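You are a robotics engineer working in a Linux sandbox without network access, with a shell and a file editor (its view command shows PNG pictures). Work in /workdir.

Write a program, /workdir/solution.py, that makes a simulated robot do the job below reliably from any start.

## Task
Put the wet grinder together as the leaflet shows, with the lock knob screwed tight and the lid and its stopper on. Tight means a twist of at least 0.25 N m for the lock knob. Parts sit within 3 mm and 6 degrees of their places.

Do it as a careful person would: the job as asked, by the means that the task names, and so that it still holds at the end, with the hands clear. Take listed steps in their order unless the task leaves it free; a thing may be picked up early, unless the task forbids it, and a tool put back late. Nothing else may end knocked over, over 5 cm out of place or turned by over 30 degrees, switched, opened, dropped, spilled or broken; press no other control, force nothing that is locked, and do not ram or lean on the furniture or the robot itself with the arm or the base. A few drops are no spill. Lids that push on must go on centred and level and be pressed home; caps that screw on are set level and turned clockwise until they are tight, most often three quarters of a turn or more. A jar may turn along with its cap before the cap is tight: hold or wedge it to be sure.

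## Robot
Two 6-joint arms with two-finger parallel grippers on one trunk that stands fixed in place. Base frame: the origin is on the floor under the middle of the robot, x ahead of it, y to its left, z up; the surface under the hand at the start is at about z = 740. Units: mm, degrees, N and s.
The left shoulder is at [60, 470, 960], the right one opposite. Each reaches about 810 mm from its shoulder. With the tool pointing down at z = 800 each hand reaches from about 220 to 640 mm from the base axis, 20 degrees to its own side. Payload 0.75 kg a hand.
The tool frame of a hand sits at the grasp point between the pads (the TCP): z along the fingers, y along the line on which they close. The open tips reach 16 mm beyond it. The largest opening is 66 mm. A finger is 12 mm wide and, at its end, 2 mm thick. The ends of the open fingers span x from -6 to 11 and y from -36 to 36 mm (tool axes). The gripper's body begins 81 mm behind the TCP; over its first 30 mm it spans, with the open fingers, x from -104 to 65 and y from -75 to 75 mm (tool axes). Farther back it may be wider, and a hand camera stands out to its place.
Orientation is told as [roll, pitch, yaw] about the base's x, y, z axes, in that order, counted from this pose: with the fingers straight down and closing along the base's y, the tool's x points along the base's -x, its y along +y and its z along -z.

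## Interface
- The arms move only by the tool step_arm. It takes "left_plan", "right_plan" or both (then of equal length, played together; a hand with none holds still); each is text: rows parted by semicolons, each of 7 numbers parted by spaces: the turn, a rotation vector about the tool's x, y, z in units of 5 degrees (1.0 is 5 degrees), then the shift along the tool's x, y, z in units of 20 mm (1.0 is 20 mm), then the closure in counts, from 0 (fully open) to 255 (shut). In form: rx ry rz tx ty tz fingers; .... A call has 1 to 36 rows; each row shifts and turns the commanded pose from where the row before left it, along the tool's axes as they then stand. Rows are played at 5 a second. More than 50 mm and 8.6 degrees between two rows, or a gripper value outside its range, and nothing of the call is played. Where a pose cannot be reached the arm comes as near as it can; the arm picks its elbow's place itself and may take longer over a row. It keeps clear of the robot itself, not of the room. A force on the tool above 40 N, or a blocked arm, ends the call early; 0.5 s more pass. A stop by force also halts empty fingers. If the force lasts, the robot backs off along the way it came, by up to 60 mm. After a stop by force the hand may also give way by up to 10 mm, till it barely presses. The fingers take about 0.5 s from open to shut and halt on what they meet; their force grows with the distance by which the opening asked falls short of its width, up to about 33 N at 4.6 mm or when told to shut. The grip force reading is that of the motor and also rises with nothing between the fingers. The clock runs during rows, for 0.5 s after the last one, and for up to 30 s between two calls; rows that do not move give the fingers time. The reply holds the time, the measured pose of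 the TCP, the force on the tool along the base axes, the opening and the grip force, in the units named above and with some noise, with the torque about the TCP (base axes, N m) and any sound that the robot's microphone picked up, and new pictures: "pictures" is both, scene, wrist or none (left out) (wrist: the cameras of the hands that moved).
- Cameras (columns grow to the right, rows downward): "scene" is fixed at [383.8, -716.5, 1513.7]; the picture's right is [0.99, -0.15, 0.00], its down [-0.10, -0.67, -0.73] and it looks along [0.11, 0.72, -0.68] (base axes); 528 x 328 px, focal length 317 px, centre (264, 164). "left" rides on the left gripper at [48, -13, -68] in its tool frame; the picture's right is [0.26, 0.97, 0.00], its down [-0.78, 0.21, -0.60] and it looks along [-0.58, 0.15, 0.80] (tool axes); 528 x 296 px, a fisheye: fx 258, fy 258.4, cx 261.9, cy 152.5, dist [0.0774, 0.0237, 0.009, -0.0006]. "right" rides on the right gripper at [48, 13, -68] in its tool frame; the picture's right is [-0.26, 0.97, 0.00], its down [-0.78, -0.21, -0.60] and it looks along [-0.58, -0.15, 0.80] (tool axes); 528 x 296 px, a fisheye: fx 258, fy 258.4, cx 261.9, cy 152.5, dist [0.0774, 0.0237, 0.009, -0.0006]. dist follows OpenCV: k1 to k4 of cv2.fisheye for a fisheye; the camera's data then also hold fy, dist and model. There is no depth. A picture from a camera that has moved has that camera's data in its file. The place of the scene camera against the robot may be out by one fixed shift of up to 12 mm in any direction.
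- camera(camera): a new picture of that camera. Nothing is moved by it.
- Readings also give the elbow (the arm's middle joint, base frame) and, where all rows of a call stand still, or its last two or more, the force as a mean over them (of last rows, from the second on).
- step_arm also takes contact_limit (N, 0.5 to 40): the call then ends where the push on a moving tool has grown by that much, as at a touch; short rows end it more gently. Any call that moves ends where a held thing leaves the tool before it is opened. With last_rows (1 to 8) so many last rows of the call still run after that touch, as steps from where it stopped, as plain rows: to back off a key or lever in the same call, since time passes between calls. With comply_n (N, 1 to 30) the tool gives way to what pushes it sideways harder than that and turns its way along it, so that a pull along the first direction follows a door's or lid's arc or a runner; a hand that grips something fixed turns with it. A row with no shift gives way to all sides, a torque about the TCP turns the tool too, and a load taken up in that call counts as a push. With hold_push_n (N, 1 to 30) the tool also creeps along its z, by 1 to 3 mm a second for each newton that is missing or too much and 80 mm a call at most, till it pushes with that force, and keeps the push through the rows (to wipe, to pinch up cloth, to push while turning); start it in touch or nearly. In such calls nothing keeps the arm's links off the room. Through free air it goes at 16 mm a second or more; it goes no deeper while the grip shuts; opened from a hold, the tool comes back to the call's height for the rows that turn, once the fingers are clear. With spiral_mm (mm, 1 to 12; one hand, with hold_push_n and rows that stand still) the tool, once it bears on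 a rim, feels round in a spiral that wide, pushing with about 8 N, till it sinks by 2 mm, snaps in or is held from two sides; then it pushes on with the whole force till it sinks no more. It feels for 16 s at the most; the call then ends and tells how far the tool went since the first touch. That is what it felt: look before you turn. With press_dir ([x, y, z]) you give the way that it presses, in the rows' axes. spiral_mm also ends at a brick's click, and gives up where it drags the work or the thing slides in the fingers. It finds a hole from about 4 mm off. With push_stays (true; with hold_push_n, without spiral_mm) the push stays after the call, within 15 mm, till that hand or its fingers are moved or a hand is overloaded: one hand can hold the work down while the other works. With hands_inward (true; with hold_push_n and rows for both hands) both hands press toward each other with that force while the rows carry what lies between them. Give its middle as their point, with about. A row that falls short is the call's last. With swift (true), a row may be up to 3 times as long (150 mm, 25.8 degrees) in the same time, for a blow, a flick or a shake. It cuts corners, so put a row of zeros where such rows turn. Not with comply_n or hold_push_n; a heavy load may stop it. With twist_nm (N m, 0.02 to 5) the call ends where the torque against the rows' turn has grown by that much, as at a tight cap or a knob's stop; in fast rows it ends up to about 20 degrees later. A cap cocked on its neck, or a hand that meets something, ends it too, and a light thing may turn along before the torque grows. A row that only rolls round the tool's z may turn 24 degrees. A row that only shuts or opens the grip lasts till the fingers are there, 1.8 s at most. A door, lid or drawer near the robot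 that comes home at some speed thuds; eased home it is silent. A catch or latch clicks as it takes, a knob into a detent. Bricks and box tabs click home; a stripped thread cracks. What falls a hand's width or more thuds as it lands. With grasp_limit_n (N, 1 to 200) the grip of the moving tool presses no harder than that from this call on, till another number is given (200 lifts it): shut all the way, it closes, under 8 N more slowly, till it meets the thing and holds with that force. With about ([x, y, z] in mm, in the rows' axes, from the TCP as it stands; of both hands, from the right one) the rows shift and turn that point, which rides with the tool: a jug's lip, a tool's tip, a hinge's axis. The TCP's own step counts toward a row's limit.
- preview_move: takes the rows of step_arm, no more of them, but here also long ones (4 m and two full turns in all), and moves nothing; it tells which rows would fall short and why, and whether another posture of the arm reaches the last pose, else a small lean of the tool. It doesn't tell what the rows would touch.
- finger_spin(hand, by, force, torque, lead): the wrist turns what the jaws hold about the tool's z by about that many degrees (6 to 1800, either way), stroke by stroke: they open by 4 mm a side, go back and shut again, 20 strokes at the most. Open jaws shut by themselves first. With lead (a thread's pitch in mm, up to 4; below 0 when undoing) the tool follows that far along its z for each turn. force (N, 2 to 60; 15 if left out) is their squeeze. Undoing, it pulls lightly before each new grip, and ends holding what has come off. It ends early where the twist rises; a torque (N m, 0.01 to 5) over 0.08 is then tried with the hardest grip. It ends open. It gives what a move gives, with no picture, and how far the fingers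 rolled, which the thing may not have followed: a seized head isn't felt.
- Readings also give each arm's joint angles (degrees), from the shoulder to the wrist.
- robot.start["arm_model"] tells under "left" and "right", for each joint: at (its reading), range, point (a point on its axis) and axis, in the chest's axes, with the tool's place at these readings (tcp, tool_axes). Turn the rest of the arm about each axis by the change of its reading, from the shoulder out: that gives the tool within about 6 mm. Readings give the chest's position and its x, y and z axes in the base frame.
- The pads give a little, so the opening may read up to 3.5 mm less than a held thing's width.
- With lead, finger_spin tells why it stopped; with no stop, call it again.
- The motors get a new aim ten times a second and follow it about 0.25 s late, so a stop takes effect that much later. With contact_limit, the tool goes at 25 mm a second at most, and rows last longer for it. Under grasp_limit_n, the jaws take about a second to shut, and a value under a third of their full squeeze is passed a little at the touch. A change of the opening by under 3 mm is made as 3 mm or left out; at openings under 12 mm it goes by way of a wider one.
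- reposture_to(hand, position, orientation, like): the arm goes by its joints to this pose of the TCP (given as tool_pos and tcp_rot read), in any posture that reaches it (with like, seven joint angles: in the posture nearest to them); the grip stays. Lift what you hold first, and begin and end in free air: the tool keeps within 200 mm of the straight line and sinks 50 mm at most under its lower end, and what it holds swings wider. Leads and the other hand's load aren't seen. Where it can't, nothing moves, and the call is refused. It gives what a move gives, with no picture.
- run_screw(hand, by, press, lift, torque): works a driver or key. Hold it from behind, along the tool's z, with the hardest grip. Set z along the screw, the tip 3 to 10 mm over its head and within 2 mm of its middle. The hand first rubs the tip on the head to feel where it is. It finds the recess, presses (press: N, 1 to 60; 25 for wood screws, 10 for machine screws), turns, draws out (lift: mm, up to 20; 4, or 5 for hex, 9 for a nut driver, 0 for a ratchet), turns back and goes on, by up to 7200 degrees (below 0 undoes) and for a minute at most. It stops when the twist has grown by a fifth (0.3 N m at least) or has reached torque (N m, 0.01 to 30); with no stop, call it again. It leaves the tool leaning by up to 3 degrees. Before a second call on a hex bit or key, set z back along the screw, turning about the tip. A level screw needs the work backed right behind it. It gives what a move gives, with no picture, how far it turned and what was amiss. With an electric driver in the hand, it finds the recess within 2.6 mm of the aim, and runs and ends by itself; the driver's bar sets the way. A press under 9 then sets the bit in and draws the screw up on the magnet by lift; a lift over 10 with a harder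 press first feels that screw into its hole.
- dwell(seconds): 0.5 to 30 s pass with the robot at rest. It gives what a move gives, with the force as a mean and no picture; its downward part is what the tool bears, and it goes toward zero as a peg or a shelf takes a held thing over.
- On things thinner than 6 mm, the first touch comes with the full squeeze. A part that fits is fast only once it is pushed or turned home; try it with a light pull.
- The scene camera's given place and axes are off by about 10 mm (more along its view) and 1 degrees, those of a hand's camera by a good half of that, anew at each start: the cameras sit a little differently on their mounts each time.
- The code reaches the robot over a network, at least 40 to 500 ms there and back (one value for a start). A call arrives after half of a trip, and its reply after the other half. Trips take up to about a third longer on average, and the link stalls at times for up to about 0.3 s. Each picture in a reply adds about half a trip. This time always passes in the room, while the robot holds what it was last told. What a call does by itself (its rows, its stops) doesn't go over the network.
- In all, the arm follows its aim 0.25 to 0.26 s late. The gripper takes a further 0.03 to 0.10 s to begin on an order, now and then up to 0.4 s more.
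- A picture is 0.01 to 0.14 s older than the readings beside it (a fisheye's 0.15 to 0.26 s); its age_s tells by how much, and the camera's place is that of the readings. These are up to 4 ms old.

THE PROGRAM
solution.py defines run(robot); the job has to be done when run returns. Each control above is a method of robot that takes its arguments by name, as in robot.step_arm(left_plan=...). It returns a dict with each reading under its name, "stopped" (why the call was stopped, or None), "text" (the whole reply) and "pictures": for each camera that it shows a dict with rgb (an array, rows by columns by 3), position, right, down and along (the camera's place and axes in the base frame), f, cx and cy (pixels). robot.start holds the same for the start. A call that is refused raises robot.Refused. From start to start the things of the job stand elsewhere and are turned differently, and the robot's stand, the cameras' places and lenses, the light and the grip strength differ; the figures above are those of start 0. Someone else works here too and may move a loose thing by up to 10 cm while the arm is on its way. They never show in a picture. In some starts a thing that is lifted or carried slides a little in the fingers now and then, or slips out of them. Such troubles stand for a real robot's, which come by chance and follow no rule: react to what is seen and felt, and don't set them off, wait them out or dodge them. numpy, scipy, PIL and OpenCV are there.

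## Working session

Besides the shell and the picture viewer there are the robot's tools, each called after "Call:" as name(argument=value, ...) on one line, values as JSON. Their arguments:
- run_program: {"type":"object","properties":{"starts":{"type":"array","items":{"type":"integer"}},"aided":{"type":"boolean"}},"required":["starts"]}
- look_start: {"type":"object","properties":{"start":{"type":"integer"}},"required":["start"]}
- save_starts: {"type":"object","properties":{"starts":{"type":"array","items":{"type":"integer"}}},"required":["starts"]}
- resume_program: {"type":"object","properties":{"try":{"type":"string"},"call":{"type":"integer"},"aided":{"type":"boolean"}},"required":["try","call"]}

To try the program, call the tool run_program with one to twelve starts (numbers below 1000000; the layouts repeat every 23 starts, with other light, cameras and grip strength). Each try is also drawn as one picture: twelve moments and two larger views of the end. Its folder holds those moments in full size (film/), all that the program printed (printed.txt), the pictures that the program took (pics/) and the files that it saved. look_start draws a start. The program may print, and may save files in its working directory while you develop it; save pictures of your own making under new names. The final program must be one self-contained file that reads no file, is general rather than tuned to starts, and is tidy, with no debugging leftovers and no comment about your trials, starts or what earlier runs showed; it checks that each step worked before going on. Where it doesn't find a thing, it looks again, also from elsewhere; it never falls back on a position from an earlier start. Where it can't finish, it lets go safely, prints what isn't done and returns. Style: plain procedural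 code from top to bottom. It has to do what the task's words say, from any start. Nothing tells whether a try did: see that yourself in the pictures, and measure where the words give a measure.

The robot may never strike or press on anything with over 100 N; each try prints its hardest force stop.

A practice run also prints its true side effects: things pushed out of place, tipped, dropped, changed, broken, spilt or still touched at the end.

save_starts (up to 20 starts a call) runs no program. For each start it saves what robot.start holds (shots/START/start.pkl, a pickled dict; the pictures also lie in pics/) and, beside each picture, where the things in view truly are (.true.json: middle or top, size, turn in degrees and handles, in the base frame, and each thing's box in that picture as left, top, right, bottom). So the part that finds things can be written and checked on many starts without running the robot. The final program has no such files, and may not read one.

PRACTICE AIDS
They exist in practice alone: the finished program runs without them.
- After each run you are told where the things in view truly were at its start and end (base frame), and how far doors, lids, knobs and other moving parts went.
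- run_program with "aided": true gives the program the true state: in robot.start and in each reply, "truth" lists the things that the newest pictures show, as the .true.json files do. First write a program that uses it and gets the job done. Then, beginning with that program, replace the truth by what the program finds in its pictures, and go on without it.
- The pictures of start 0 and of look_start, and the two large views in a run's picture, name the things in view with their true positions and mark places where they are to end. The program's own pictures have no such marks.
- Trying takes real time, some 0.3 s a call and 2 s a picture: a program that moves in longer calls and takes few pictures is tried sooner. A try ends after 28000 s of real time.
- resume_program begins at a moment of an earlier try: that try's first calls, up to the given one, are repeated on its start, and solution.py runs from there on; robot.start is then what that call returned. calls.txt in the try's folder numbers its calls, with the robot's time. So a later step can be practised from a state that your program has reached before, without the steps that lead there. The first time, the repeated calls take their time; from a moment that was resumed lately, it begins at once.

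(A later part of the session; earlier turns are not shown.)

Call:
run_program(starts=[99,101,102,103,105,107,121,119], aided=true)

```text
start 99: the program ran to its end; ended at 841 s after 617 calls; force stops 0; side effects: none; picture: runs/039_start99/film.png
truly, at the start (base frame, mm): grinder base middle [495.0, 104.0, 875.0], turned -91.0 degrees; grinder drum middle [394.0, 391.0, 795.0], turned 99.0 degrees; roller holder middle [644.0, -141.0, 776.0], turned 39.0 degrees; stone roller middle [419.0, -137.0, 782.0], turned -90.0 degrees; batter wiper middle [390.0, -368.0, 785.0], turned -90.0 degrees; stone roller middle [419.0, -242.0, 782.0], turned -90.0 degrees; batter wiper middle [450.0, -368.0, 785.0], turned -90.0 degrees; pressure plate middle [575.0, -240.0, 756.0], turned 90.0 degrees; buffer ring middle [509.0, -76.0, 746.0], turned 39.0 degrees; grinder lid middle [634.0, 428.0, 792.0], turned 99.0 degrees; lid stopper middle [508.0, -305.0, 763.0], turned 90.0 degrees; lock knob middle [668.0, -373.0, 752.0], turned 117.0 degrees; draining board middle [490.0, -260.0, 751.0], turned -90.0 degrees; draining board middle [513.0, 409.0, 744.0], turned -81.0 degrees
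truly, at the end (base frame, mm): grinder base middle [420.0, 117.0, 875.0], turned -93.0 degrees; grinder drum middle [423.0, 116.0, 926.0], turned 74.0 degrees; roller holder middle [423.0, 116.0, 938.0], turned 86.0 degrees; stone roller middle [425.0, 168.0, 927.0], turned 87.0 degrees; batter wiper middle [481.0, 111.0, 931.0], turned -4.0 degrees; stone roller middle [419.0, 64.0, 927.0], turned -96.0 degrees; batter wiper middle [364.0, 119.0, 931.0], turned 177.0 degrees; pressure plate middle [575.0, -240.0, 756.0], turned 90.0 degrees; buffer ring middle [509.0, -76.0, 746.0], turned 39.0 degrees; grinder lid middle [634.0, 428.0, 792.0], turned 99.0 degrees; lid stopper middle [508.0, -305.0, 763.0], turned 90.0 degrees; lock knob middle [668.0, -373.0, 752.0], turned 117.0 degrees; draining board middle [513.0, 409.0, 744.0], turned -81.0 degrees; draining board middle [490.0, -260.0, 751.0], turned -90.0 degrees; lunch carrier leaflet middle [-40.0, 691.0, 1113.0], turned 0.0 degrees
truly, parts that move: second window handle turns from 0 (shut) to 90 (open) degrees: 0 at the start, 0 to 0 on the way, 0 at the end
0.5  1.   0.   0.   0. ]
   [475] fit wiper 1 in misplacement by l: 0.71 d [ 0. -0.  0.  0. -0. -0.]
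   [475] fit holder in misplacement by l: 0.00 d [0. 0. 0. 0. 0. 0.]
   [475] misplacement [ 0.31 -0.06 -0.  ]
== wiper 1 lined up: call 475 t 671 cpu 86 wall 1439
   [476] descend short 0.0 push -0.4
   [485] descend short 0.0 push -0.4
   [507] descend short 5.3 push 6.5
   [514] fit wiper 1 in check_seat by l: 0.48 d [-2.2  0.  -5.2 -0.  -0.   0.2]
== wiper 1 on: call 514 t 704 cpu 87 wall 1528
   [520] fit wiper 2 in confirm by r: 0.38 d [ 0.2 -0.   0.1 -0.  -0.1 -0.1]
   [522] fit wiper 2 in confirm by r: 0.42 d [-0.1 -0.2 -0.2 -0.1 -0.   0.1]
   [530] close_on right wiper 2 opening 3.8
   [532] fit wiper 2 in fitted by r: 0.31 d [-1.  -0.1 -0.1  0.1 -0.3  0.1]
== wiper 2 fetch 532: call 532 t 730 cpu 88 wall 1568
   [535] fit wiper 2 in fitted by r: 0.20 d [-0.1 -0.  -0.  -0.  -0.1  0.1]
   [539] fit wiper 2 in hand_over by l: 0.59 d [-0.2  0.9  0.7  0.4 -0.2 -0.1]
   [541] fit wiper 2 in hand_over by l: 0.52 d [-0.2  0.5  0.7  0.  -0.1  0.1]
   [547] close_on left wiper 2 opening 3.8
   [553] fit wiper 2 in fitted by l: 0.37 d [ 0.3  0.2 -0.6  0.1  0.3  0.2]
== wiper 2 held: call 555 t 764 cpu 88 wall 1634
   [570] fit wiper 2 in fitted by l: 0.43 d [ 0.1 -0.  -0.2  0.1  0.1  0.1]
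   [570] fit wiper 2 in fitted by rrl: 0.45 d [ 2.3 -0.2 -0.4 -0.1  0.5  0.1]
   [570] fit wiper 2 in fitted by rrl: 0.47 d [ 2.6 -0.2 -0.7 -0.   0.2  0.2]
   [570] fit wiper 2 in misplacement by r: 0.47 d [ 0.1  0.3  0.4  0.   0.  -0. ]
   [570] fit holder in misplacement by r: 0.45 d [ 0.6 -0.6  1.1  0.  -0.   0. ]
   [570] fit wiper 2 in misplacement by r: 0.41 d [ 0.1  0.  -0.1  0.  -0.   0. ]
   [570] fit holder in misplacement by r: 0.45 d [ 0.6 -0.2  0.8 -0.  -0.   0. ]
   [570] fit wiper 2 in misplacement by l: 0.45 d [-0.   0.   0.2  0.  -0.  -0. ]
   [570] fit holder in misplacement by l: 0.00 d [0. 0. 0. 0. 0. 0.]
   [570] misplacement [-0.72  0.06 -0.44]
== wiper 2 lined up: call 570 t 793 cpu 93 wall 1691
   [571] descend short 0.0 push 0.6
   [586] descend short 0.0 push -0.5
   [606] descend short 3.3 push 8.8
   [613] fit wiper 2 in check_seat by l: 0.49 d [ 1.7 -1.1 -3.7  0.   0.  -0.3]
== wiper 2 on: call 613 t 830 cpu 94 wall 1782
== plate on: call 613 t 830 cpu 94 wall 1782
== ring on: call 613 t 830 cpu 94 wall 1782
== knob on: call 613 t 830 cpu 94 wall 1782
== lid on: call 613 t 830 cpu 94 wall 1782
== stopper on: call 613 t 830 cpu 94 wall 1782
DONE

start 101: the program ran to its end; ended at 955 s after 626 calls; force stops 0; side effects: none; picture: runs/039_start101/film.png
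truly, at the start (base frame, mm): grinder base middle [488.0, 110.0, 875.0], turned -89.0 degrees; grinder drum middle [368.0, 423.0, 795.0], turned 141.0 degrees; roller holder middle [708.0, -145.0, 771.0], turned -91.0 degrees; stone roller middle [419.0, -137.0, 782.0], turned -90.0 degrees; batter wiper middle [390.0, -368.0, 785.0], turned -90.0 degrees; stone roller middle [419.0, -242.0, 782.0], turned -90.0 degrees; batter wiper middle [450.0, -368.0, 785.0], turned -90.0 degrees; pressure plate middle [621.0, -248.0, 756.0], turned -129.0 degrees; buffer ring middle [507.0, -98.0, 754.0], turned -40.0 degrees; grinder lid middle [637.0, 390.0, 792.0], turned 85.0 degrees; lid stopper middle [497.0, -164.0, 763.0], turned -62.0 degrees; lock knob middle [531.0, -410.0, 760.0], turned -157.0 degrees; draining board middle [490.0, -260.0, 751.0], turned -90.0 degrees; draining board middle [515.0, 401.0, 744.0], turned -95.0 degrees
truly, at the end (base frame, mm): grinder base middle [435.0, 144.0, 875.0], turned -91.0 degrees; grinder drum middle [438.0, 143.0, 926.0], turned 77.0 degrees; roller holder middle [438.0, 143.0, 938.0], turned 89.0 degrees; stone roller middle [439.0, 195.0, 927.0], turned 88.0 degrees; batter wiper middle [380.0, 143.0, 931.0], turned 180.0 degrees; stone roller middle [438.0, 90.0, 927.0], turned -91.0 degrees; batter wiper middle [496.0, 141.0, 931.0], turned -1.0 degrees; pressure plate middle [621.0, -248.0, 756.0], turned -129.0 degrees; buffer ring middle [507.0, -98.0, 754.0], turned -40.0 degrees; grinder lid middle [637.0, 390.0, 792.0], turned 85.0 degrees; lid stopper middle [497.0, -164.0, 763.0], turned -62.0 degrees; lock knob middle [531.0, -410.0, 760.0], turned -157.0 degrees; draining board middle [515.0, 401.0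, 744.0], turned -95.0 degrees; draining board middle [490.0, -260.0, 751.0], turned -90.0 degrees; lunch carrier leaflet middle [-40.0, 691.0, 1113.0], turned 0.0 degrees
truly, parts that move: second window handle turns from 0 (shut) to 90 (open) degrees: 0 at the start, 0 to 0 on the way, 0 at the end
wiper 1 in misplacement by l: 0.54 d [ 0.4 -0.1  0.5  0.  -0.  -0. ]
   [494] fit holder in misplacement by l: 0.16 d [ 0.1 -1.3  0.  -0.  -0.   0. ]
   [494] misplacement [0.02 0.56 0.01]
== wiper 1 lined up: call 494 t 783 cpu 128 wall 1655
   [496] descend short 0.0 push 0.2
   [511] descend short 0.0 push -1.6
   [529] descend short 4.1 push 10.1
   [536] fit wiper 1 in check_seat by l: 0.49 d [-0.6 -0.8 -4.9  0.   0.  -0. ]
== wiper 1 on: call 536 t 823 cpu 129 wall 1753
   [542] fit wiper 2 in confirm by r: 0.40 d [ 0.1 -0.7 -0.1  0.1 -0.   0. ]
   [544] fit wiper 2 in confirm by r: 0.31 d [-0.2  0.  -0.3 -0.   0.  -0. ]
   [553] close_on right wiper 2 opening 3.9
   [555] fit wiper 2 in fitted by r: 0.29 d [-0.5  0.1 -0.  -0.1  0.   0. ]
== wiper 2 fetch 555: call 555 t 851 cpu 130 wall 1799
   [558] fit wiper 2 in fitted by r: 0.12 d [-0.1 -0.   0.   0.  -0.1  0.1]
   [562] fit wiper 2 in hand_over by l: 0.58 d [ 2.2  0.9  1.5  0.4 -0.1 -0. ]
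   [564] fit wiper 2 in hand_over by l: 0.51 d [-0.3  0.2  1.2  0.  -0.  -0.1]
   [567] close_on left wiper 2 opening 3.9
   [573] fit wiper 2 in fitted by l: 0.40 d [ 1.   0.2 -0.6  0.   0.4  0.1]
== wiper 2 held: call 575 t 884 cpu 131 wall 1857
   [588] fit wiper 2 in fitted by l: 0.55 d [ 0.7 -0.  -0.1  0.  -0.  -0.1]
   [588] fit wiper 2 in fitted by rrl: 0.46 d [-1.2 -0.1 -1.2  0.1 -0.6 -0. ]
   [588] fit wiper 2 in fitted by rrl: 0.47 d [-0.8 -0.1 -1.6  0.1 -0.5 -0.2]
   [588] fit wiper 2 in misplacement by r: 0.50 d [ 0.1 -0.2  1.1 -0.  -0.  -0. ]
   [588] fit holder in misplacement by r: 0.44 d [-0.4 -0.9  1.2  0.  -0.  -0. ]
   [588] fit wiper 2 in misplacement by r: 0.40 d [ 0.2 -0.3 -0.1 -0.  -0.  -0. ]
   [588] fit holder in misplacement by r: 0.43 d [ 0.3 -1.   0.2  0.  -0.  -0. ]
   [588] fit wiper 2 in misplacement by l: 0.56 d [ 1.6  0.1 -0.  -0.   0.   0. ]
   [588] fit holder in misplacement by l: 0.16 d [ 0.5 -0.3 -0.1 -0.  -0.  -0. ]
   [588] misplacement [ 0.35  0.92 -0.39]
== wiper 2 lined up: call 588 t 910 cpu 136 wall 1910
   [589] descend short 0.0 push 0.2
   [597] descend short 0.0 push -2.1
   [615] descend short 3.3 push 7.9
   [622] fit wiper 2 in check_seat by l: 0.50 d [ 2.9 -2.3 -4.7 -0.   0.  -0.9]
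== wiper 2 on: call 622 t 944 cpu 136 wall 1979
== plate on: call 622 t 944 cpu 136 wall 1979
== ring on: call 622 t 944 cpu 136 wall 1979
== knob on: call 622 t 944 cpu 136 wall 1979
== lid on: call 622 t 944 cpu 136 wall 1979
== stopper on: call 622 t 944 cpu 136 wall 1979
DONE

start 102: the program ran to its end; ended at 1048 s after 591 calls; force stops 0; side effects: none; picture: runs/039_start102/film.png
truly, at the start (base frame, mm): grinder base middle [479.0, 102.0, 875.0], turned -94.0 degrees; grinder drum middle [381.0, 450.0, 795.0], turned 103.0 degrees; roller holder middle [570.0, -124.0, 779.0], turned 52.0 degrees; stone roller middle [419.0, -137.0, 782.0], turned -90.0 degrees; batter wiper middle [390.0, -368.0, 785.0], turned -90.0 degrees; stone roller middle [419.0, -242.0, 782.0], turned -90.0 degrees; batter wiper middle [450.0, -368.0, 785.0], turned -90.0 degrees; pressure plate middle [679.0, -182.0, 748.0], turned -67.0 degrees; buffer ring middle [742.0, -285.0, 746.0], turned 118.0 degrees; grinder lid middle [679.0, 484.0, 791.0], turned 72.0 degrees; lid stopper middle [502.0, -261.0, 763.0], turned 76.0 degrees; lock knob middle [728.0, -397.0, 752.0], turned -47.0 degrees; draining board middle [510.0, 410.0, 744.0], turned -90.0 degrees
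truly, at the end (base frame, mm): grinder base middle [426.0, 142.0, 875.0], turned -105.0 degrees; grinder drum middle [428.0, 141.0, 926.0], turned 64.0 degrees; roller holder middle [429.0, 141.0, 938.0], turned 75.0 degrees; stone roller middle [440.0, 190.0, 927.0], turned 76.0 degrees; batter wiper middle [372.0, 156.0, 931.0], turned 166.0 degrees; stone roller middle [415.0, 91.0, 927.0], turned -107.0 degrees; batter wiper middle [484.0, 125.0, 931.0], turned -15.0 degrees; pressure plate middle [679.0, -182.0, 748.0], turned -67.0 degrees; buffer ring middle [742.0, -285.0, 746.0], turned 118.0 degrees; grinder lid middle [679.0, 484.0, 791.0], turned 72.0 degrees; lid stopper middle [502.0, -261.0, 763.0], turned 76.0 degrees; lock knob middle [728.0, -397.0, 752.0], turned -47.0 degrees; draining board middle [510.0, 410.0, 744.0], turned -90.0 degrees; draining board middle [490.0, -260.0, 751.0], turned -90.0 degrees
t wiper 1 in misplacement by l: 0.61 d [-0.8  0.4 -0.4  0.  -0.   0. ]
   [467] fit holder in misplacement by l: 0.23 d [-0.9 -1.6 -0.2 -0.   0.   0. ]
   [467] misplacement [ 0.37  0.81 -0.18]
== wiper 1 lined up: call 467 t 845 cpu 81 wall 1683
   [468] descend short 0.0 push -0.4
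   [474] descend short 0.0 push -0.7
   [492] descend short 3.2 push 7.6
   [499] fit wiper 1 in check_seat by l: 0.50 d [-1.8  0.  -5.4 -0.  -0.   0.6]
== wiper 1 on: call 499 t 884 cpu 81 wall 1775
   [505] fit wiper 2 in confirm by r: 0.47 d [-0.1 -0.4  0.  -0.  -0.  -0. ]
   [507] fit wiper 2 in confirm by r: 0.50 d [-0.3 -0.7 -0.2 -0.   0.  -0. ]
   [515] close_on right wiper 2 opening 3.8
   [517] fit wiper 2 in fitted by r: 0.37 d [-0.8 -0.  -0.1 -0.  -0.2  0. ]
== wiper 2 fetch 517: call 517 t 917 cpu 82 wall 1815
   [520] fit wiper 2 in fitted by r: 0.18 d [-0.1 -0.  -0.   0.  -0.   0. ]
   [524] fit wiper 2 in hand_over by l: 0.66 d [ 1.4  2.1  1.  -0.1 -0.3 -0.3]
   [526] fit wiper 2 in hand_over by l: 0.55 d [-0.2  0.7  0.9  0.1 -0.  -0. ]
   [529] close_on left wiper 2 opening 3.8
   [535] fit wiper 2 in fitted by l: 0.51 d [ 0.8  0.4 -1.4  0.1  0.6  0.3]
== wiper 2 held: call 537 t 955 cpu 83 wall 1879
   [551] fit wiper 2 in fitted by l: 0.44 d [ 0.2 -0.  -0.1  0.1  0.1 -0. ]
   [551] fit wiper 2 in fitted by rrl: 0.50 d [ 1.2  0.2 -0.1  0.1 -0.8 -0.4]
   [551] fit wiper 2 in fitted by rrl: 0.53 d [ 1.5  0.2 -0.3  0.3 -1.  -0.5]
   [551] fit wiper 2 in misplacement by r: 0.52 d [-0.1 -0.2  1.2  0.   0.   0. ]
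   [551] fit holder in misplacement by r: 0.29 d [-0.3 -0.7  0.7  0.  -0.   0. ]
   [551] fit wiper 2 in misplacement by r: 0.52 d [ 0.2 -0.3  0.4  0.   0.   0. ]
   [551] fit holder in misplacement by r: 0.44 d [-0.2 -1.8  0.5 -0.  -0.   0. ]
   [551] fit wiper 2 in misplacement by l: 0.48 d [-0.2  0.1  0.3  0.   0.  -0. ]
   [551] fit holder in misplacement by l: 0.05 d [-0.3 -0.4  0.  -0.   0.  -0. ]
   [551] misplacement [-0.04  1.21  0.27]
== wiper 2 lined up: call 551 t 991 cpu 88 wall 1943
   [552] descend short 0.0 push -0.5
   [563] descend short 0.0 push 0.5
   [580] descend short 3.9 push 5.8
   [587] fit wiper 2 in check_seat by l: 0.49 d [ 1.1 -2.8 -5.1  0.  -0.  -0.5]
== wiper 2 on: call 587 t 1035 cpu 88 wall 2047
== plate on: call 587 t 1035 cpu 88 wall 2047
== ring on: call 587 t 1035 cpu 88 wall 2047
== knob on: call 587 t 1035 cpu 88 wall 2047
== lid on: call 587 t 1035 cpu 88 wall 2047
== stopper on: call 587 t 1035 cpu 88 wall 2047
DONE

start 103: the program ran to its end; ended at 904 s after 629 calls; force stops 0; side effects: none; picture: runs/039_start103/film.png
truly, at the start (base frame, mm): grinder base middle [494.0, 72.0, 875.0], turned -90.0 degrees; grinder drum middle [379.0, 379.0, 795.0], turned 47.0 degrees; roller holder middle [573.0, -186.0, 779.0], turned -149.0 degrees; stone roller middle [418.0, -128.0, 782.0], turned -90.0 degrees; batter wiper middle [389.0, -359.0, 785.0], turned -90.0 degrees; stone roller middle [418.0, -233.0, 782.0], turned -90.0 degrees; batter wiper middle [449.0, -359.0, 785.0], turned -90.0 degrees; pressure plate middle [683.0, -253.0, 748.0], turned 50.0 degrees; buffer ring middle [646.0, -85.0, 746.0], turned 164.0 degrees; grinder lid middle [649.0, 400.0, 792.0], turned 92.0 degrees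; lid stopper middle [507.0, -297.0, 763.0], turned 90.0 degrees; lock knob middle [697.0, -369.0, 752.0], turned -160.0 degrees; draining board middle [489.0, -252.0, 751.0], turned -90.0 degrees; draining board middle [527.0, 396.0, 744.0], turned -88.0 degrees
truly, at the end (base frame, mm): grinder base middle [428.0, 123.0, 875.0], turned -81.0 degrees; grinder drum middle [431.0, 123.0, 926.0], turned -5.0 degrees; roller holder middle [431.0, 123.0, 938.0], turned -82.0 degrees; stone roller middle [423.0, 174.0, 927.0], turned 99.0 degrees; batter wiper middle [374.0, 116.0, 931.0], turned -172.0 degrees; stone roller middle [438.0, 72.0, 927.0], turned -82.0 degrees; batter wiper middle [489.0, 131.0, 931.0], turned 9.0 degrees; pressure plate middle [683.0, -253.0, 748.0], turned 50.0 degrees; buffer ring middle [646.0, -85.0, 746.0], turned 164.0 degrees; grinder lid middle [649.0, 400.0, 792.0], turned 92.0 degrees; lid stopper middle [507.0, -297.0, 763.0], turned 90.0 degrees; lock knob middle [697.0, -369.0, 752.0], turned -160.0 degrees; draining board middle [527.0, 396.0, 744.0], turned -88.0 degrees; draining board middle [489.0, -252.0, 751.0], turned -90.0 degrees; lunch carrier leaflet middle [-40.0, 691.0, 1113.0], turned 0.0 degrees
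0.  -0. ]
   [508] fit wiper 1 in misplacement by l: 0.54 d [ 0.3  1.6  0.6 -0.  -0.  -0. ]
   [508] fit holder in misplacement by l: 0.01 d [-0.1 -0.  -0.   0.   0.   0. ]
   [508] misplacement [0.64 0.09 0.09]
== wiper 1 lined up: call 508 t 742 cpu 86 wall 1565
   [509] descend short 0.0 push -0.4
   [514] descend short 0.0 push -1.3
   [530] descend short 4.2 push 9.3
   [537] fit wiper 1 in check_seat by l: 0.65 d [-0.6  1.9 -4.8  0.4  0.1 -0.5]
== wiper 1 on: call 537 t 770 cpu 86 wall 1629
   [543] fit wiper 2 in confirm by r: 0.45 d [ 0.4  0.4  0.2 -0.1 -0.   0.1]
   [545] fit wiper 2 in confirm by r: 0.39 d [-0.4 -1.  -0.1 -0.  -0.  -0.2]
   [554] close_on right wiper 2 opening 3.8
   [556] fit wiper 2 in fitted by r: 0.37 d [-0.6 -0.  -0.2 -0.  -0.1 -0. ]
== wiper 2 fetch 556: call 556 t 800 cpu 88 wall 1674
   [559] fit wiper 2 in fitted by r: 0.16 d [-0.1 -0.  -0.   0.  -0.   0. ]
   [563] fit wiper 2 in hand_over by l: 0.61 d [ 0.7  2.3  1.7  0.3 -0.1 -0.3]
   [565] fit wiper 2 in hand_over by l: 0.51 d [-1.3  0.4  0.   0.7  1.8 -0.8]
   [568] close_on left wiper 2 opening 4.0
   [574] fit wiper 2 in fitted by l: 0.45 d [ 0.5  0.  -0.1  0.1  0.1  0. ]
== wiper 2 held: call 576 t 832 cpu 88 wall 1742
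   [592] fit wiper 2 in fitted by l: 0.64 d [ 0.2 -0.  -0.1  0.   0.1 -0.1]
   [592] fit wiper 2 in fitted by rrl: 0.45 d [-0.2 -0.  -0.7 -0.1 -0.3 -0.1]
   [592] fit wiper 2 in fitted by rrl: 0.46 d [-0.1  0.  -1.1 -0.1 -0.3 -0.1]
   [592] fit wiper 2 in misplacement by r: 0.35 d [-0.2 -0.1  1.1 -0.  -0.  -0. ]
   [592] fit holder in misplacement by r: 0.34 d [-0.2 -0.5  1.   0.  -0.  -0. ]
   [592] fit wiper 2 in misplacement by r: 0.44 d [ 0.3 -0.4 -0.2  0.  -0.  -0. ]
   [592] fit holder in misplacement by r: 0.42 d [ 0.4 -0.2  0.3  0.  -0.  -0. ]
   [592] fit wiper 2 in misplacement by l: 0.65 d [0.1 0.  0.4 0.  0.  0. ]
   [592] fit holder in misplacement by l: 0.00 d [ 0.  0. -0.  0.  0. -0.]
   [592] misplacement [-0.22 -0.39  0.14]
== wiper 2 lined up: call 592 t 862 cpu 93 wall 1804
   [594] descend short 0.0 push 0.4
   [599] descend short 0.0 push -0.7
   [618] descend short 3.2 push 6.3
   [625] fit wiper 2 in check_seat by l: 0.60 d [ 1.9 -1.2 -5.1 -0.1  0.  -0.1]
== wiper 2 on: call 625 t 893 cpu 94 wall 1872
== plate on: call 625 t 893 cpu 94 wall 1872
== ring on: call 625 t 893 cpu 94 wall 1872
== knob on: call 625 t 893 cpu 94 wall 1872
== lid on: call 625 t 893 cpu 94 wall 1872
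== stopper on: call 625 t 893 cpu 94 wall 1872
DONE

start 105: the program ran to its end; ended at 344 s after 180 calls; force stops 5, the hardest at 40 N; side effects: grinder drum is still touched; picture: runs/039_start105/film.png
truly, at the start (base frame, mm): grinder base middle [472.0, 78.0, 875.0], turned -84.0 degrees; grinder drum middle [371.0, 357.0, 795.0], turned 82.0 degrees; roller holder middle [632.0, -243.0, 777.0], turned -173.0 degrees; stone roller middle [414.0, -131.0, 782.0], turned -92.0 degrees; batter wiper middle [379.0, -361.0, 785.0], turned -92.0 degrees; stone roller middle [411.0, -236.0, 782.0], turned -92.0 degrees; batter wiper middle [439.0, -363.0, 785.0], turned -92.0 degrees; pressure plate middle [693.0, -135.0, 748.0], turned 101.0 degrees; buffer ring middle [505.0, -93.0, 754.0], turned -41.0 degrees; grinder lid middle [698.0, 485.0, 791.0], turned -24.0 degrees; lid stopper middle [520.0, -285.0, 763.0], turned -46.0 degrees; lock knob middle [501.0, -393.0, 760.0], turned 0.0 degrees; draining board middle [482.0, -256.0, 751.0], turned -92.0 degrees; draining board middle [524.0, 396.0, 744.0], turned -88.0 degrees
truly, at the end (base frame, mm): grinder base middle [399.0, 57.0, 875.0], turned -91.0 degrees; grinder drum middle [393.0, 96.0, 1074.0], turned 47.0 degrees; roller holder middle [632.0, -243.0, 777.0], turned -173.0 degrees; stone roller middle [414.0, -131.0, 782.0], turned -92.0 degrees; batter wiper middle [379.0, -361.0, 785.0], turned -92.0 degrees; stone roller middle [411.0, -236.0, 782.0], turned -92.0 degrees; batter wiper middle [439.0, -363.0, 785.0], turned -92.0 degrees; pressure plate middle [693.0, -135.0, 748.0], turned 101.0 degrees; grinder lid middle [698.0, 485.0, 791.0],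 turned -24.0 degrees; lid stopper middle [520.0, -285.0, 763.0], turned -46.0 degrees; lock knob middle [501.0, -393.0, 760.0], turned 0.0 degrees; draining board middle [482.0, -256.0, 751.0], turned -92.0 degrees
truly, parts that move: second window handle turns from 0 (shut) to 90 (open) degrees: 0 at the start, 0 to 0 on the way, 0 at the end
 post in misplacement by l: 0.00 d [0. 0. 0. 0. 0. 0.]
Trouble: the post is not where it was.
== trouble 106: call 106 t 215 cpu 63 wall 505
   [116] fit base in locate_base by rr: 0.08 d [-3.8  2.9  0.   0.   0.  -3.3]
   [116] search base [398.   57.8 738.8  -1.3   0.1] 0.61
   [116] fit base in locate_base by rr: 0.64 d [ 0.1  0.2 -0.2  0.  -0.  -0. ]
   [116] fit post in locate_base by rr: 0.63 d [-0.4 -0.2 -0.   0.  -0.   0. ]
Trouble: no free way for the left arm.
== trouble 116: call 116 t 231 cpu 64 wall 542
Trouble: no free way for the left arm.
== trouble 120: call 120 t 237 cpu 64 wall 556
Trouble: no free way for the left arm.
== trouble 130: call 130 t 251 cpu 69 wall 590
   [134] stopped: stopped in row 7 (left hand): the force on the tool passed its limit at 40 N (the readings are from after the stop); the commanded pose is now the measured one
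Trouble: the left arm was stopped on its way.
== trouble 135: call 135 t 262 cpu 69 wall 611
Trouble: no free way for the left arm.
== trouble 140: call 140 t 269 cpu 72 wall 627
Trouble: no free way for the left arm.
Not done: drum, holder, roller 1, roller 2, wiper 1, wiper 2, plate, ring, knob, lid, stopper.
== trouble 144: call 144 t 278 cpu 73 wall 648
   [148] stopped: stopped in row 5 (left hand): the force on the tool passed its limit at 40 N (the readings are from after the stop); the commanded pose is now the measured one
Trouble: no free way for the left arm.
== trouble 149: call 149 t 286 cpu 77 wall 670
== trouble 153: call 153 t 295 cpu 77 wall 690
Trouble: no free way for the left arm.
== trouble 157: call 157 t 300 cpu 81 wall 705
   [161] stopped: stopped in row 4 (left hand): the force on the tool passed its limit at 40 N (the readings are from after the stop); the commanded pose is now the measured one
Trouble: no free way for the left arm.
== trouble 162: call 162 t 310 cpu 85 wall 730
   [166] stopped: stopped in row 8 (left hand): the force on the tool passed its limit at 40 N (the readings are from after the stop); the commanded pose is now the measured one
== trouble 166: call 166 t 321 cpu 86 wall 750
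Trouble: no free way for the left arm.
== trouble 171: call 171 t 327 cpu 90 wall 765
   [175] stopped: stopped in row 5 (left hand): the force on the tool passed its limit at 40 N (the readings are from after the stop); the commanded pose is now the measured one
== trouble 175: call 175 t 337 cpu 90 wall 779
Trouble: no free way for the left arm.
The hands could not be cleared.

start 107: the program ran to its end; ended at 832 s after 606 calls; force stops 0; side effects: none; picture: runs/039_start107/film.png
truly, at the start (base frame, mm): grinder base middle [514.0, 138.0, 875.0], turned -70.0 degrees; grinder drum middle [368.0, 517.0, 795.0], turned -84.0 degrees; roller holder middle [598.0, -107.0, 779.0], turned 19.0 degrees; stone roller middle [419.0, -87.0, 782.0], turned -90.0 degrees; batter wiper middle [390.0, -318.0, 785.0], turned -90.0 degrees; stone roller middle [419.0, -192.0, 782.0], turned -90.0 degrees; batter wiper middle [450.0, -318.0, 785.0], turned -90.0 degrees; pressure plate middle [704.0, -139.0, 748.0], turned -87.0 degrees; buffer ring middle [722.0, -242.0, 746.0], turned 80.0 degrees; grinder lid middle [646.0, 468.0, 792.0], turned 91.0 degrees; lid stopper middle [502.0, -219.0, 763.0], turned -85.0 degrees; lock knob middle [641.0, -303.0, 755.0], turned -20.0 degrees; draining board middle [490.0, -210.0, 751.0], turned -90.0 degrees
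truly, at the end (base frame, mm): grinder base middle [451.0, 175.0, 875.0], turned -62.0 degrees; grinder drum middle [453.0, 175.0, 926.0], turned -114.0 degrees; roller holder middle [454.0, 175.0, 938.0], turned 118.0 degrees; stone roller middle [430.0, 221.0, 927.0], turned 118.0 degrees; batter wiper middle [402.0, 149.0, 931.0], turned -153.0 degrees; stone roller middle [478.0, 130.0, 927.0], turned -59.0 degrees; batter wiper middle [505.0, 203.0, 931.0], turned 28.0 degrees; pressure plate middle [704.0, -139.0, 748.0], turned -87.0 degrees; buffer ring middle [722.0, -242.0, 746.0], turned 80.0 degrees; grinder lid middle [646.0, 468.0, 792.0], turned 91.0 degrees; lid stopper middle [502.0, -219.0, 763.0], turned -85.0 degrees; lock knob middle [641.0, -303.0, 755.0], turned -20.0 degrees; draining board middle [524.0, 466.0, 744.0], turned -89.0 degrees; draining board middle [490.0, -210.0, 751.0], turned -90.0 degrees
  0.  -0. ]
   [484] fit wiper 1 in misplacement by l: 0.37 d [ 0.4 -0.1  1.2 -0.  -0.   0. ]
   [484] fit holder in misplacement by l: 0.00 d [-0.  0. -0.  0.  0.  0.]
   [484] misplacement [ 0.34 -0.03 -0.1 ]
== wiper 1 lined up: call 484 t 680 cpu 82 wall 1353
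   [486] descend short 0.0 push -1.9
   [493] descend short 0.0 push -2.7
   [508] descend short 2.5 push 5.9
   [515] fit wiper 1 in check_seat by l: 0.43 d [-0.7 -0.7 -5.7  0.   0.  -0.3]
== wiper 1 on: call 515 t 707 cpu 83 wall 1420
   [521] fit wiper 2 in confirm by r: 0.46 d [ 0.1 -1.3 -0.   0.  -0.   0.2]
   [523] fit wiper 2 in confirm by r: 0.53 d [ 0.2 -0.8 -0.1 -0.  -0.1 -0. ]
   [530] close_on right wiper 2 opening 3.9
   [532] fit wiper 2 in fitted by r: 0.42 d [0.  0.1 0.3 0.1 0.  0.2]
== wiper 2 fetch 532: call 532 t 732 cpu 84 wall 1458
   [535] fit wiper 2 in fitted by r: 0.27 d [0.1 0.  0.1 0.  0.1 0. ]
   [539] fit wiper 2 in hand_over by l: 0.67 d [ 1.2  0.3  1.4  0.8  0.6 -0.6]
   [541] fit wiper 2 in hand_over by l: 0.48 d [-2.   1.1  0.   0.9  2.9 -1. ]
   [544] close_on left wiper 2 opening 4.2
   [550] fit wiper 2 in fitted by l: 0.35 d [ 0.4  0.2 -0.5  0.1  0.3  0.2]
== wiper 2 held: call 552 t 762 cpu 84 wall 1521
   [564] fit wiper 2 in fitted by l: 0.67 d [ 0.4 -0.  -0.2  0.1  0.2 -0. ]
   [564] fit wiper 2 in fitted by rrl: 0.49 d [-0.8 -0.3 -1.5 -0.  -1.1  0.3]
   [564] fit wiper 2 in fitted by rrl: 0.54 d [-0.8 -0.4 -3.1 -0.1 -0.1  0.3]
   [564] fit wiper 2 in misplacement by r: 0.57 d [ 0.   1.3  1.1  0.  -0.   0. ]
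   [564] fit holder in misplacement by r: 0.50 d [ 0.1 -0.2  0.3  0.  -0.   0. ]
   [564] fit wiper 2 in misplacement by r: 0.53 d [-0.8  0.5  0.5 -0.  -0.   0. ]
   [564] fit holder in misplacement by r: 0.29 d [-0.2  0.1  0.6  0.  -0.  -0. ]
   [564] fit wiper 2 in misplacement by l: 0.67 d [ 1.2  0.6 -0.1 -0.  -0.   0. ]
   [564] fit holder in misplacement by l: 0.02 d [-0.  -0.1  0.   0.   0.   0. ]
   [564] misplacement [-0.21  0.81  0.39]
== wiper 2 lined up: call 564 t 789 cpu 89 wall 1582
   [566] descend short 0.0 push -0.4
   [578] descend short 0.0 push -0.2
   [595] descend short 3.7 push 7.3
   [602] fit wiper 2 in check_seat by l: 0.42 d [ 2.5  0.1 -5.4  0.2  0.1  0.5]
== wiper 2 on: call 602 t 822 cpu 90 wall 1650
== plate on: call 602 t 822 cpu 90 wall 1650
== ring on: call 602 t 822 cpu 90 wall 1650
== knob on: call 602 t 822 cpu 90 wall 1650
== lid on: call 602 t 822 cpu 90 wall 1650
== stopper on: call 602 t 822 cpu 90 wall 1650
DONE

start 121: the program ran to its end; ended at 1047 s after 643 calls; force stops 0; side effects: none; picture: runs/039_start121/film.png
truly, at the start (base frame, mm): grinder base middle [475.0, 92.0, 875.0], turned -89.0 degrees; grinder drum middle [325.0, 378.0, 795.0], turned 76.0 degrees; roller holder middle [657.0, -142.0, 771.0], turned -111.0 degrees; stone roller middle [301.0, -102.0, 774.0], turned 103.0 degrees; batter wiper middle [364.0, -386.0, 785.0], turned -78.0 degrees; stone roller middle [366.0, -257.0, 782.0], turned -78.0 degrees; batter wiper middle [423.0, -374.0, 785.0], turned -78.0 degrees; pressure plate middle [519.0, -223.0, 756.0], turned 102.0 degrees; buffer ring middle [490.0, -92.0, 754.0], turned 35.0 degrees; grinder lid middle [635.0, 464.0, 791.0], turned 117.0 degrees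; lid stopper middle [467.0, -300.0, 763.0], turned 102.0 degrees; lock knob middle [560.0, -341.0, 760.0], turned 173.0 degrees; draining board middle [440.0, -260.0, 751.0], turned -78.0 degrees; draining board middle [460.0, 393.0, 744.0], turned -90.0 degrees
truly, at the end (base frame, mm): grinder base middle [428.0, 128.0, 875.0], turned -100.0 degrees; grinder drum middle [431.0, 128.0, 926.0], turned 103.0 degrees; roller holder middle [430.0, 127.0, 938.0], turned -102.0 degrees; stone roller middle [442.0, 176.0, 928.0], turned 78.0 degrees; batter wiper middle [488.0, 116.0, 931.0], turned -11.0 degrees; stone roller middle [419.0, 77.0, 927.0], turned -102.0 degrees; batter wiper middle [373.0, 138.0, 931.0], turned 169.0 degrees; pressure plate middle [519.0, -223.0, 756.0], turned 102.0 degrees; buffer ring middle [490.0, -92.0, 754.0], turned 35.0 degrees; grinder lid middle [635.0, 464.0, 791.0], turned 117.0 degrees; lid stopper middle [467.0, -300.0, 763.0], turned 102.0 degrees; lock knob middle [560.0, -341.0, 760.0], turned 173.0 degrees; draining board middle [460.0, 393.0, 744.0], turned -90.0 degrees; draining board middle [440.0, -260.0, 751.0], turned -78.0 degrees
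]
   [513] fit wiper 1 in misplacement by l: 0.71 d [-0.5  0.1 -0.1  0.  -0.  -0. ]
   [513] fit holder in misplacement by l: 0.22 d [-1.3 -1.2 -0.2 -0.   0.   0. ]
   [513] misplacement [ 1.03  0.31 -1.91]
== wiper 1 lined up: call 513 t 858 cpu 88 wall 1726
   [515] descend short 0.0 push -1.8
   [523] descend short 0.0 push 0.6
   [538] descend short 1.5 push 7.5
   [545] fit wiper 1 in check_seat by l: 0.61 d [-2.2  0.1 -6.6 -0.  -0.  -0. ]
== wiper 1 on: call 545 t 894 cpu 89 wall 1795
   [551] fit wiper 2 in confirm by r: 0.45 d [0.3 0.1 0.1 0.  0.  0.1]
   [553] fit wiper 2 in confirm by r: 0.40 d [ 0.2 -0.7 -0.1 -0.  -0.1 -0. ]
   [561] close_on right wiper 2 opening 3.9
   [563] fit wiper 2 in fitted by r: 0.23 d [ 0.1 -0.1 -0.1 -0.   0.  -0. ]
== wiper 2 fetch 563: call 563 t 924 cpu 90 wall 1838
   [566] fit wiper 2 in fitted by r: 0.15 d [-0. -0. -0.  0. -0.  0.]
   [570] fit wiper 2 in hand_over by l: 0.61 d [-0.8  0.8 -0.5  0.1 -0.2 -0.1]
   [572] fit wiper 2 in hand_over by l: 0.59 d [ 0.2  0.3  0.8 -0.  -0.1  0. ]
   [577] close_on left wiper 2 opening 3.9
   [583] fit wiper 2 in fitted by l: 0.27 d [ 1.5  0.4 -1.3  0.   1.   0.3]
== wiper 2 held: call 585 t 962 cpu 91 wall 1910
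   [599] fit wiper 2 in fitted by l: 0.36 d [ 0.5  0.1 -0.3 -0.   0.1 -0.1]
   [599] fit wiper 2 in fitted by rrl: 0.40 d [ 1.6 -0.3 -2.1 -0.  -0.7 -0.5]
   [599] fit wiper 2 in fitted by rrl: 0.44 d [ 2.3 -0.4 -2.9 -0.1 -1.2 -0.5]
   [599] fit wiper 2 in misplacement by r: 0.34 d [-0.4 -0.8  0.8 -0.  -0.  -0. ]
   [599] fit holder in misplacement by r: 0.51 d [ 0.4 -0.3  1.5 -0.  -0.  -0. ]
   [599] fit wiper 2 in misplacement by r: 0.53 d [ 0.1 -0.1 -0.1  0.   0.  -0. ]
   [599] fit holder in misplacement by r: 0.41 d [ 0.6  0.   1.2 -0.   0.  -0. ]
   [599] fit wiper 2 in misplacement by l: 0.47 d [-1.4  0.1 -0.5  0.  -0.   0. ]
   [599] fit holder in misplacement by l: 0.04 d [-0.2 -0.6  0.  -0.   0.  -0. ]
   [599] misplacement [-0.65 -0.16 -1.06]
== wiper 2 lined up: call 599 t 991 cpu 95 wall 1968
   [600] descend short 0.0 push 0.4
   [614] descend short 0.0 push -0.5
   [632] descend short 3.4 push 8.7
   [639] fit wiper 2 in check_seat by l: 0.50 d [ 0.9 -0.3 -5.6 -0.  -0.  -0. ]
== wiper 2 on: call 639 t 1035 cpu 96 wall 2079
== plate on: call 639 t 1035 cpu 96 wall 2079
== ring on: call 639 t 1035 cpu 96 wall 2079
== knob on: call 639 t 1035 cpu 96 wall 2079
== lid on: call 639 t 1035 cpu 96 wall 2079
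== stopper on: call 639 t 1035 cpu 96 wall 2079
DONE

start 119: the program ran to its end; ended at 1090 s after 597 calls; force stops 0; side effects: none; picture: runs/039_start119/film.png
truly, at the start (base frame, mm): grinder base middle [532.0, 123.0, 875.0], turned -87.0 degrees; grinder drum middle [366.0, 504.0, 795.0], turned -35.0 degrees; roller holder middle [703.0, -151.0, 771.0], turned -119.0 degrees; stone roller middle [419.0, -137.0, 782.0], turned -90.0 degrees; batter wiper middle [390.0, -368.0, 785.0], turned -90.0 degrees; stone roller middle [419.0, -242.0, 782.0], turned -90.0 degrees; batter wiper middle [450.0, -368.0, 785.0], turned -90.0 degrees; pressure plate middle [613.0, -254.0, 756.0], turned 23.0 degrees; buffer ring middle [578.0, -89.0, 751.0], turned 1.0 degrees; grinder lid middle [646.0, 487.0, 792.0], turned -87.0 degrees; lid stopper middle [508.0, -305.0, 763.0], turned 90.0 degrees; lock knob middle [665.0, -402.0, 752.0], turned 58.0 degrees; draining board middle [490.0, -260.0, 751.0], turned -90.0 degrees
truly, at the end (base frame, mm): grinder base middle [442.0, 144.0, 875.0], turned -84.0 degrees; grinder drum middle [443.0, 145.0, 926.0], turned -95.0 degrees; roller holder middle [443.0, 144.0, 938.0], turned -83.0 degrees; stone roller middle [437.0, 196.0, 927.0], turned 97.0 degrees; batter wiper middle [501.0, 152.0, 931.0], turned 7.0 degrees; stone roller middle [450.0, 93.0, 927.0], turned -81.0 degrees; batter wiper middle [386.0, 139.0, 931.0], turned -174.0 degrees; pressure plate middle [613.0, -254.0, 756.0], turned 23.0 degrees; buffer ring middle [578.0, -89.0, 751.0], turned 1.0 degrees; grinder lid middle [646.0, 487.0, 792.0], turned -87.0 degrees; lid stopper middle [508.0, -305.0, 763.0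], turned 90.0 degrees; lock knob middle [665.0, -402.0, 752.0], turned 58.0 degrees; draining board middle [512.0, 408.0, 744.0], turned -90.0 degrees; draining board middle [490.0, -260.0, 751.0], turned -90.0 degrees; lunch carrier leaflet middle [-40.0, 691.0, 1113.0], turned 0.0 degrees
it wiper 1 in misplacement by l: 0.69 d [ 1.1  0.4 -0.6  0.  -0.  -0. ]
   [465] fit holder in misplacement by l: 0.20 d [-0.7  1.5 -0.1  0.   0.  -0. ]
   [465] misplacement [ 1.28 -0.9  -1.24]
== wiper 1 lined up: call 465 t 873 cpu 81 wall 1784
   [466] descend short 0.0 push 0.0
   [473] descend short 0.0 push 0.7
   [491] descend short 4.9 push 5.8
   [498] fit wiper 1 in check_seat by l: 0.47 d [-0.5  1.4 -4.4 -0.   0.  -1.3]
== wiper 1 on: call 498 t 916 cpu 81 wall 1891
   [504] fit wiper 2 in confirm by r: 0.41 d [-0.1 -0.7 -0.  -0.  -0.   0. ]
   [506] fit wiper 2 in confirm by r: 0.48 d [-0.1  0.1 -0.1 -0.  -0.   0. ]
   [513] close_on right wiper 2 opening 3.8
   [515] fit wiper 2 in fitted by r: 0.33 d [-0.8 -0.   0.   0.  -0.2  0.1]
== wiper 2 fetch 515: call 515 t 949 cpu 82 wall 1937
   [518] fit wiper 2 in fitted by r: 0.23 d [-0.2 -0.  -0.   0.  -0.1  0.1]
   [522] fit wiper 2 in hand_over by l: 0.56 d [ 2.   0.8  2.4  0.1  0.  -0.4]
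   [524] fit wiper 2 in hand_over by l: 0.53 d [-0.5  0.7  1.6  0.   0.1 -0.1]
   [530] close_on left wiper 2 opening 3.8
   [536] fit wiper 2 in fitted by l: 0.33 d [ 1.2  0.4 -1.2  0.1  0.8  0.4]
== wiper 2 held: call 538 t 992 cpu 83 wall 2011
   [553] fit wiper 2 in fitted by l: 0.67 d [ 0.9  0.  -0.4  0.2  0.3 -0.1]
   [553] fit wiper 2 in fitted by rrl: 0.54 d [-0.8 -0.  -1.1  0.2 -0.8 -0.3]
   [553] fit wiper 2 in fitted by rrl: 0.55 d [-0.   0.  -1.7  0.3 -0.6 -0.5]
   [553] fit wiper 2 in misplacement by r: 0.47 d [ 0.7  1.4  4.1  0.  -0.  -0. ]
   [553] fit holder in misplacement by r: 0.43 d [-0.7 -0.7 -0.1  0.  -0.  -0. ]
   [553] fit wiper 2 in misplacement by r: 0.52 d [ 0.5 -0.1  0.2 -0.  -0.   0. ]
   [553] fit holder in misplacement by r: 0.47 d [-0.3 -0.6  0.2  0.   0.  -0. ]
   [553] fit wiper 2 in misplacement by l: 0.77 d [ 1.3  0.2  0.1 -0.   0.   0. ]
   [553] fit holder in misplacement by l: 0.06 d [ 0.4 -0.1 -0.1 -0.  -0.  -0. ]
   [553] misplacement [ 0.16 -0.45  3.3 ]
== wiper 2 lined up: call 553 t 1027 cpu 88 wall 2084
   [554] descend short 0.0 push 0.6
   [569] descend short 0.0 push -0.7
   [586] descend short 6.9 push 6.6
   [593] fit wiper 2 in check_seat by l: 0.58 d [ 1.4  0.5 -4.7  0.   0.   0.1]
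== wiper 2 on: call 593 t 1077 cpu 88 wall 2212
== plate on: call 593 t 1077 cpu 88 wall 2212
== ring on: call 593 t 1077 cpu 88 wall 2212
== knob on: call 593 t 1077 cpu 88 wall 2212
== lid on: call 593 t 1077 cpu 88 wall 2212
== stopper on: call 593 t 1077 cpu 88 wall 2212
DONE
```

```bash
cd /workdir && cut -c1-220 runs/039_start105/printed.txt | head -70; sed -n 85,140p runs/039_start105/calls.txt | cut -c1-150
```

```text
== stock: call 28 t 57 cpu 54 wall 266
   [40] fit base in locate_base by llrr: 0.69 d [-0.  -0.  -0.4  0.1  0.1 -0.1]
   [40] fit base in locate_base by llrr: 0.69 d [ 0.   0.  -0.1  0.   0.  -0. ]
   [40] fit post in locate_base by llrr: 0.56 d [-0.4  0.1 -0.1 -0.   0.  -0. ]
   [40] plan_drag [-59.97  39.84  -0.  ] from [470.5  79.2 739.   96.    0.1]
   [46] fit post in draw_base by l: 0.62 d [ 0.7  0.1 -0.3 -0.   0.  -0. ]
   [52] close_on left post opening 14.8
   [64] draw_base [411.6 117.1 738.8  96.    0.1]
   [76] fit base in locate_base by llrr: 0.37 d [ 3.7 -3.6  0.  -0.  -0.  -8.2]
   [76] search base [415.2 113.4 738.9  -2.2   0.1] 0.36
   [76] fit base in locate_base by llrr: 0.37 d [-0.   0.  -0.1 -0.  -0.  -0.1]
   [76] fit post in locate_base by llrr: 0.36 d [ 0.4 -0.   0.2 -0.  -0.  -0. ]
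   [76] plan_drag [-4.24  4.25 -0.  ] from [415.7 113.3 739.1  87.8   0.1]
== base: call 76 t 163 cpu 60 wall 407
   [82] fit drum in confirm by l: 0.58 d [-1.4  0.8 -0.5  0.1 -0.4 -0. ]
   [84] fit drum in confirm by l: 0.51 d [-0.2  0.   0.   0.1  0.1  0. ]
   [91] close_on left drum opening 25.5
   [93] fit drum in fitted by l: 0.56 d [ 1.5 -0.2  2.4 -0.   0.3 -0. ]
== drum held: call 93 t 190 cpu 60 wall 451
   [106] fit drum in fitted by l: 0.52 d [-0.2 -0.   0.2 -0.  -0.1 -0.1]
   [106] fit drum in fitted by rrl: 0.41 d [-1.2  0.  -0.5  0.3  0.7  0. ]
   [106] fit drum in fitted by rrl: 0.42 d [-1.6  0.1 -0.1  0.3  0.6  0.2]
   [106] fit drum in misplacement by r: 0.50 d [-0.7 -1.9  0.3  0.  -0.  -0. ]
   [106] fit post in misplacement by r: 0.12 d [-0.8  0.2  0.8 -0.   0.  -0. ]
   [106] fit drum in misplacement by r: 0.45 d [-1.   0.4  0.3 -0.  -0.   0. ]
   [106] fit post in misplacement by r: 0.10 d [-0.7  0.9  0.   0.   0.  -0. ]
   [106] fit drum in misplacement by l: 0.41 d [-2.7  1.   0.  -0.  -0.  -0. ]
   [106] fit post in misplacement by l: 0.00 d [0. 0. 0. 0. 0. 0.]
Trouble: the post is not where it was.
== trouble 106: call 106 t 215 cpu 63 wall 505
   [116] fit base in locate_base by rr: 0.08 d [-3.8  2.9  0.   0.   0.  -3.3]
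   [116] search base [398.   57.8 738.8  -1.3   0.1] 0.61
   [116] fit base in locate_base by rr: 0.64 d [ 0.1  0.2 -0.2  0.  -0.  -0. ]
   [116] fit post in locate_base by rr: 0.63 d [-0.4 -0.2 -0.   0.  -0.   0. ]
Trouble: no free way for the left arm.
== trouble 116: call 116 t 231 cpu 64 wall 542
Trouble: no free way for the left arm.
== trouble 120: call 120 t 237 cpu 64 wall 556
Trouble: no free way for the left arm.
== trouble 130: call 130 t 251 cpu 69 wall 590
   [134] stopped: stopped in row 7 (left hand): the force on the tool passed its limit at 40 N (the readings are from after the stop); the commanded pose is now the measured one
Trouble: the left arm was stopped on its way.
== trouble 135: call 135 t 262 cpu 69 wall 611
Trouble: no free way for the left arm.
== trouble 140: call 140 t 269 cpu 72 wall 627
Trouble: no free way for the left arm.
Not done: drum, holder, roller 1, roller 2, wiper 1, wiper 2, plate, ring, knob, lid, stopper.
== trouble 144: call 144 t 278 cpu 73 wall 648
   [148] stopped: stopped in row 5 (left hand): the force on the tool passed its limit at 40 N (the readings are from after the stop); the commanded pose is now the measured one
Trouble: no free way for the left arm.
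== trouble 149: call 149 t 286 cpu 77 wall 670
== trouble 153: call 153 t 295 cpu 77 wall 690
Trouble: no free way for the left arm.
== trouble 157: call 157 t 300 cpu 81 wall 705
   [161] stopped: stopped in row 4 (left hand): the force on the tool passed its limit at 40 N (the readings are from after the stop); the commanded pose is now the measured one
Trouble: no free way for the left arm.
== trouble 162: call 162 t 310 cpu 85 wall 730
   [166] stopped: stopped in row 8 (left hand): the force on the tool passed its limit at 40 N (the readings are from after the stop); the commanded pose is now the measured one
== trouble 166: call 166 t 321 cpu 86 wall 750
Trouble: no free way for the left arm.
== trouble 171: call 171 t 327 cpu 90 wall 765
   [175] stopped: stopped in row 5 (left hand): the force on the tool passed its limit at 40 N (the readings are from after the stop); the commanded pose is now the measured one
== trouble 175: call 175 t 337 cpu 90 wall 779
Trouble: no free way for the left arm.
The hands could not be cleared.
85 180.5 s step_arm
86 181.3 s step_arm
87 182.2 s step_arm
88 183.1 s step_arm
89 183.9 s step_arm
90 185.3 s step_arm
91 186.7 s step_arm
92 188.7 s step_arm
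93 189.7 s step_arm
94 195.9 s step_arm
95 196.8 s step_arm
96 197.6 s step_arm
97 198.4 s step_arm
98 199.2 s step_arm
99 200.0 s step_arm
100 201.4 s reposture_to
101 205.0 s step_arm
102 206.0 s step_arm
103 207.3 s reposture_to
104 212.9 s step_arm
105 213.9 s step_arm
106 214.9 s step_arm
107 217.1 s reposture_to
108 218.5 s step_arm
109 219.9 s step_arm
110 221.2 s step_arm
111 222.1 s reposture_to
112 224.8 s step_arm
113 225.8 s step_arm
114 226.8 s reposture_to
115 229.7 s step_arm
116 230.7 s step_arm
117 232.2 s reposture_to
118 233.6 s step_arm
119 235.0 s step_arm
120 236.8 s step_arm
121 237.7 s reposture_to
122 239.1 s step_arm
123 240.3 s step_arm
124 241.5 s step_arm
125 242.3 s reposture_to
126 243.8 s step_arm
127 245.2 s step_arm
128 247.4 s step_arm
129 248.2 s reposture_to
130 251.1 s step_arm
131 256.0 s reposture_to
132 257.4 s step_arm
133 258.8 s step_arm
134 261.0 s step_arm
135 262.3 s step_arm
136 263.1 s reposture_to
137 264.5 s step_arm
138 265.4 s reposture_to
139 266.8 s step_arm
140 268.8 s step_arm
```

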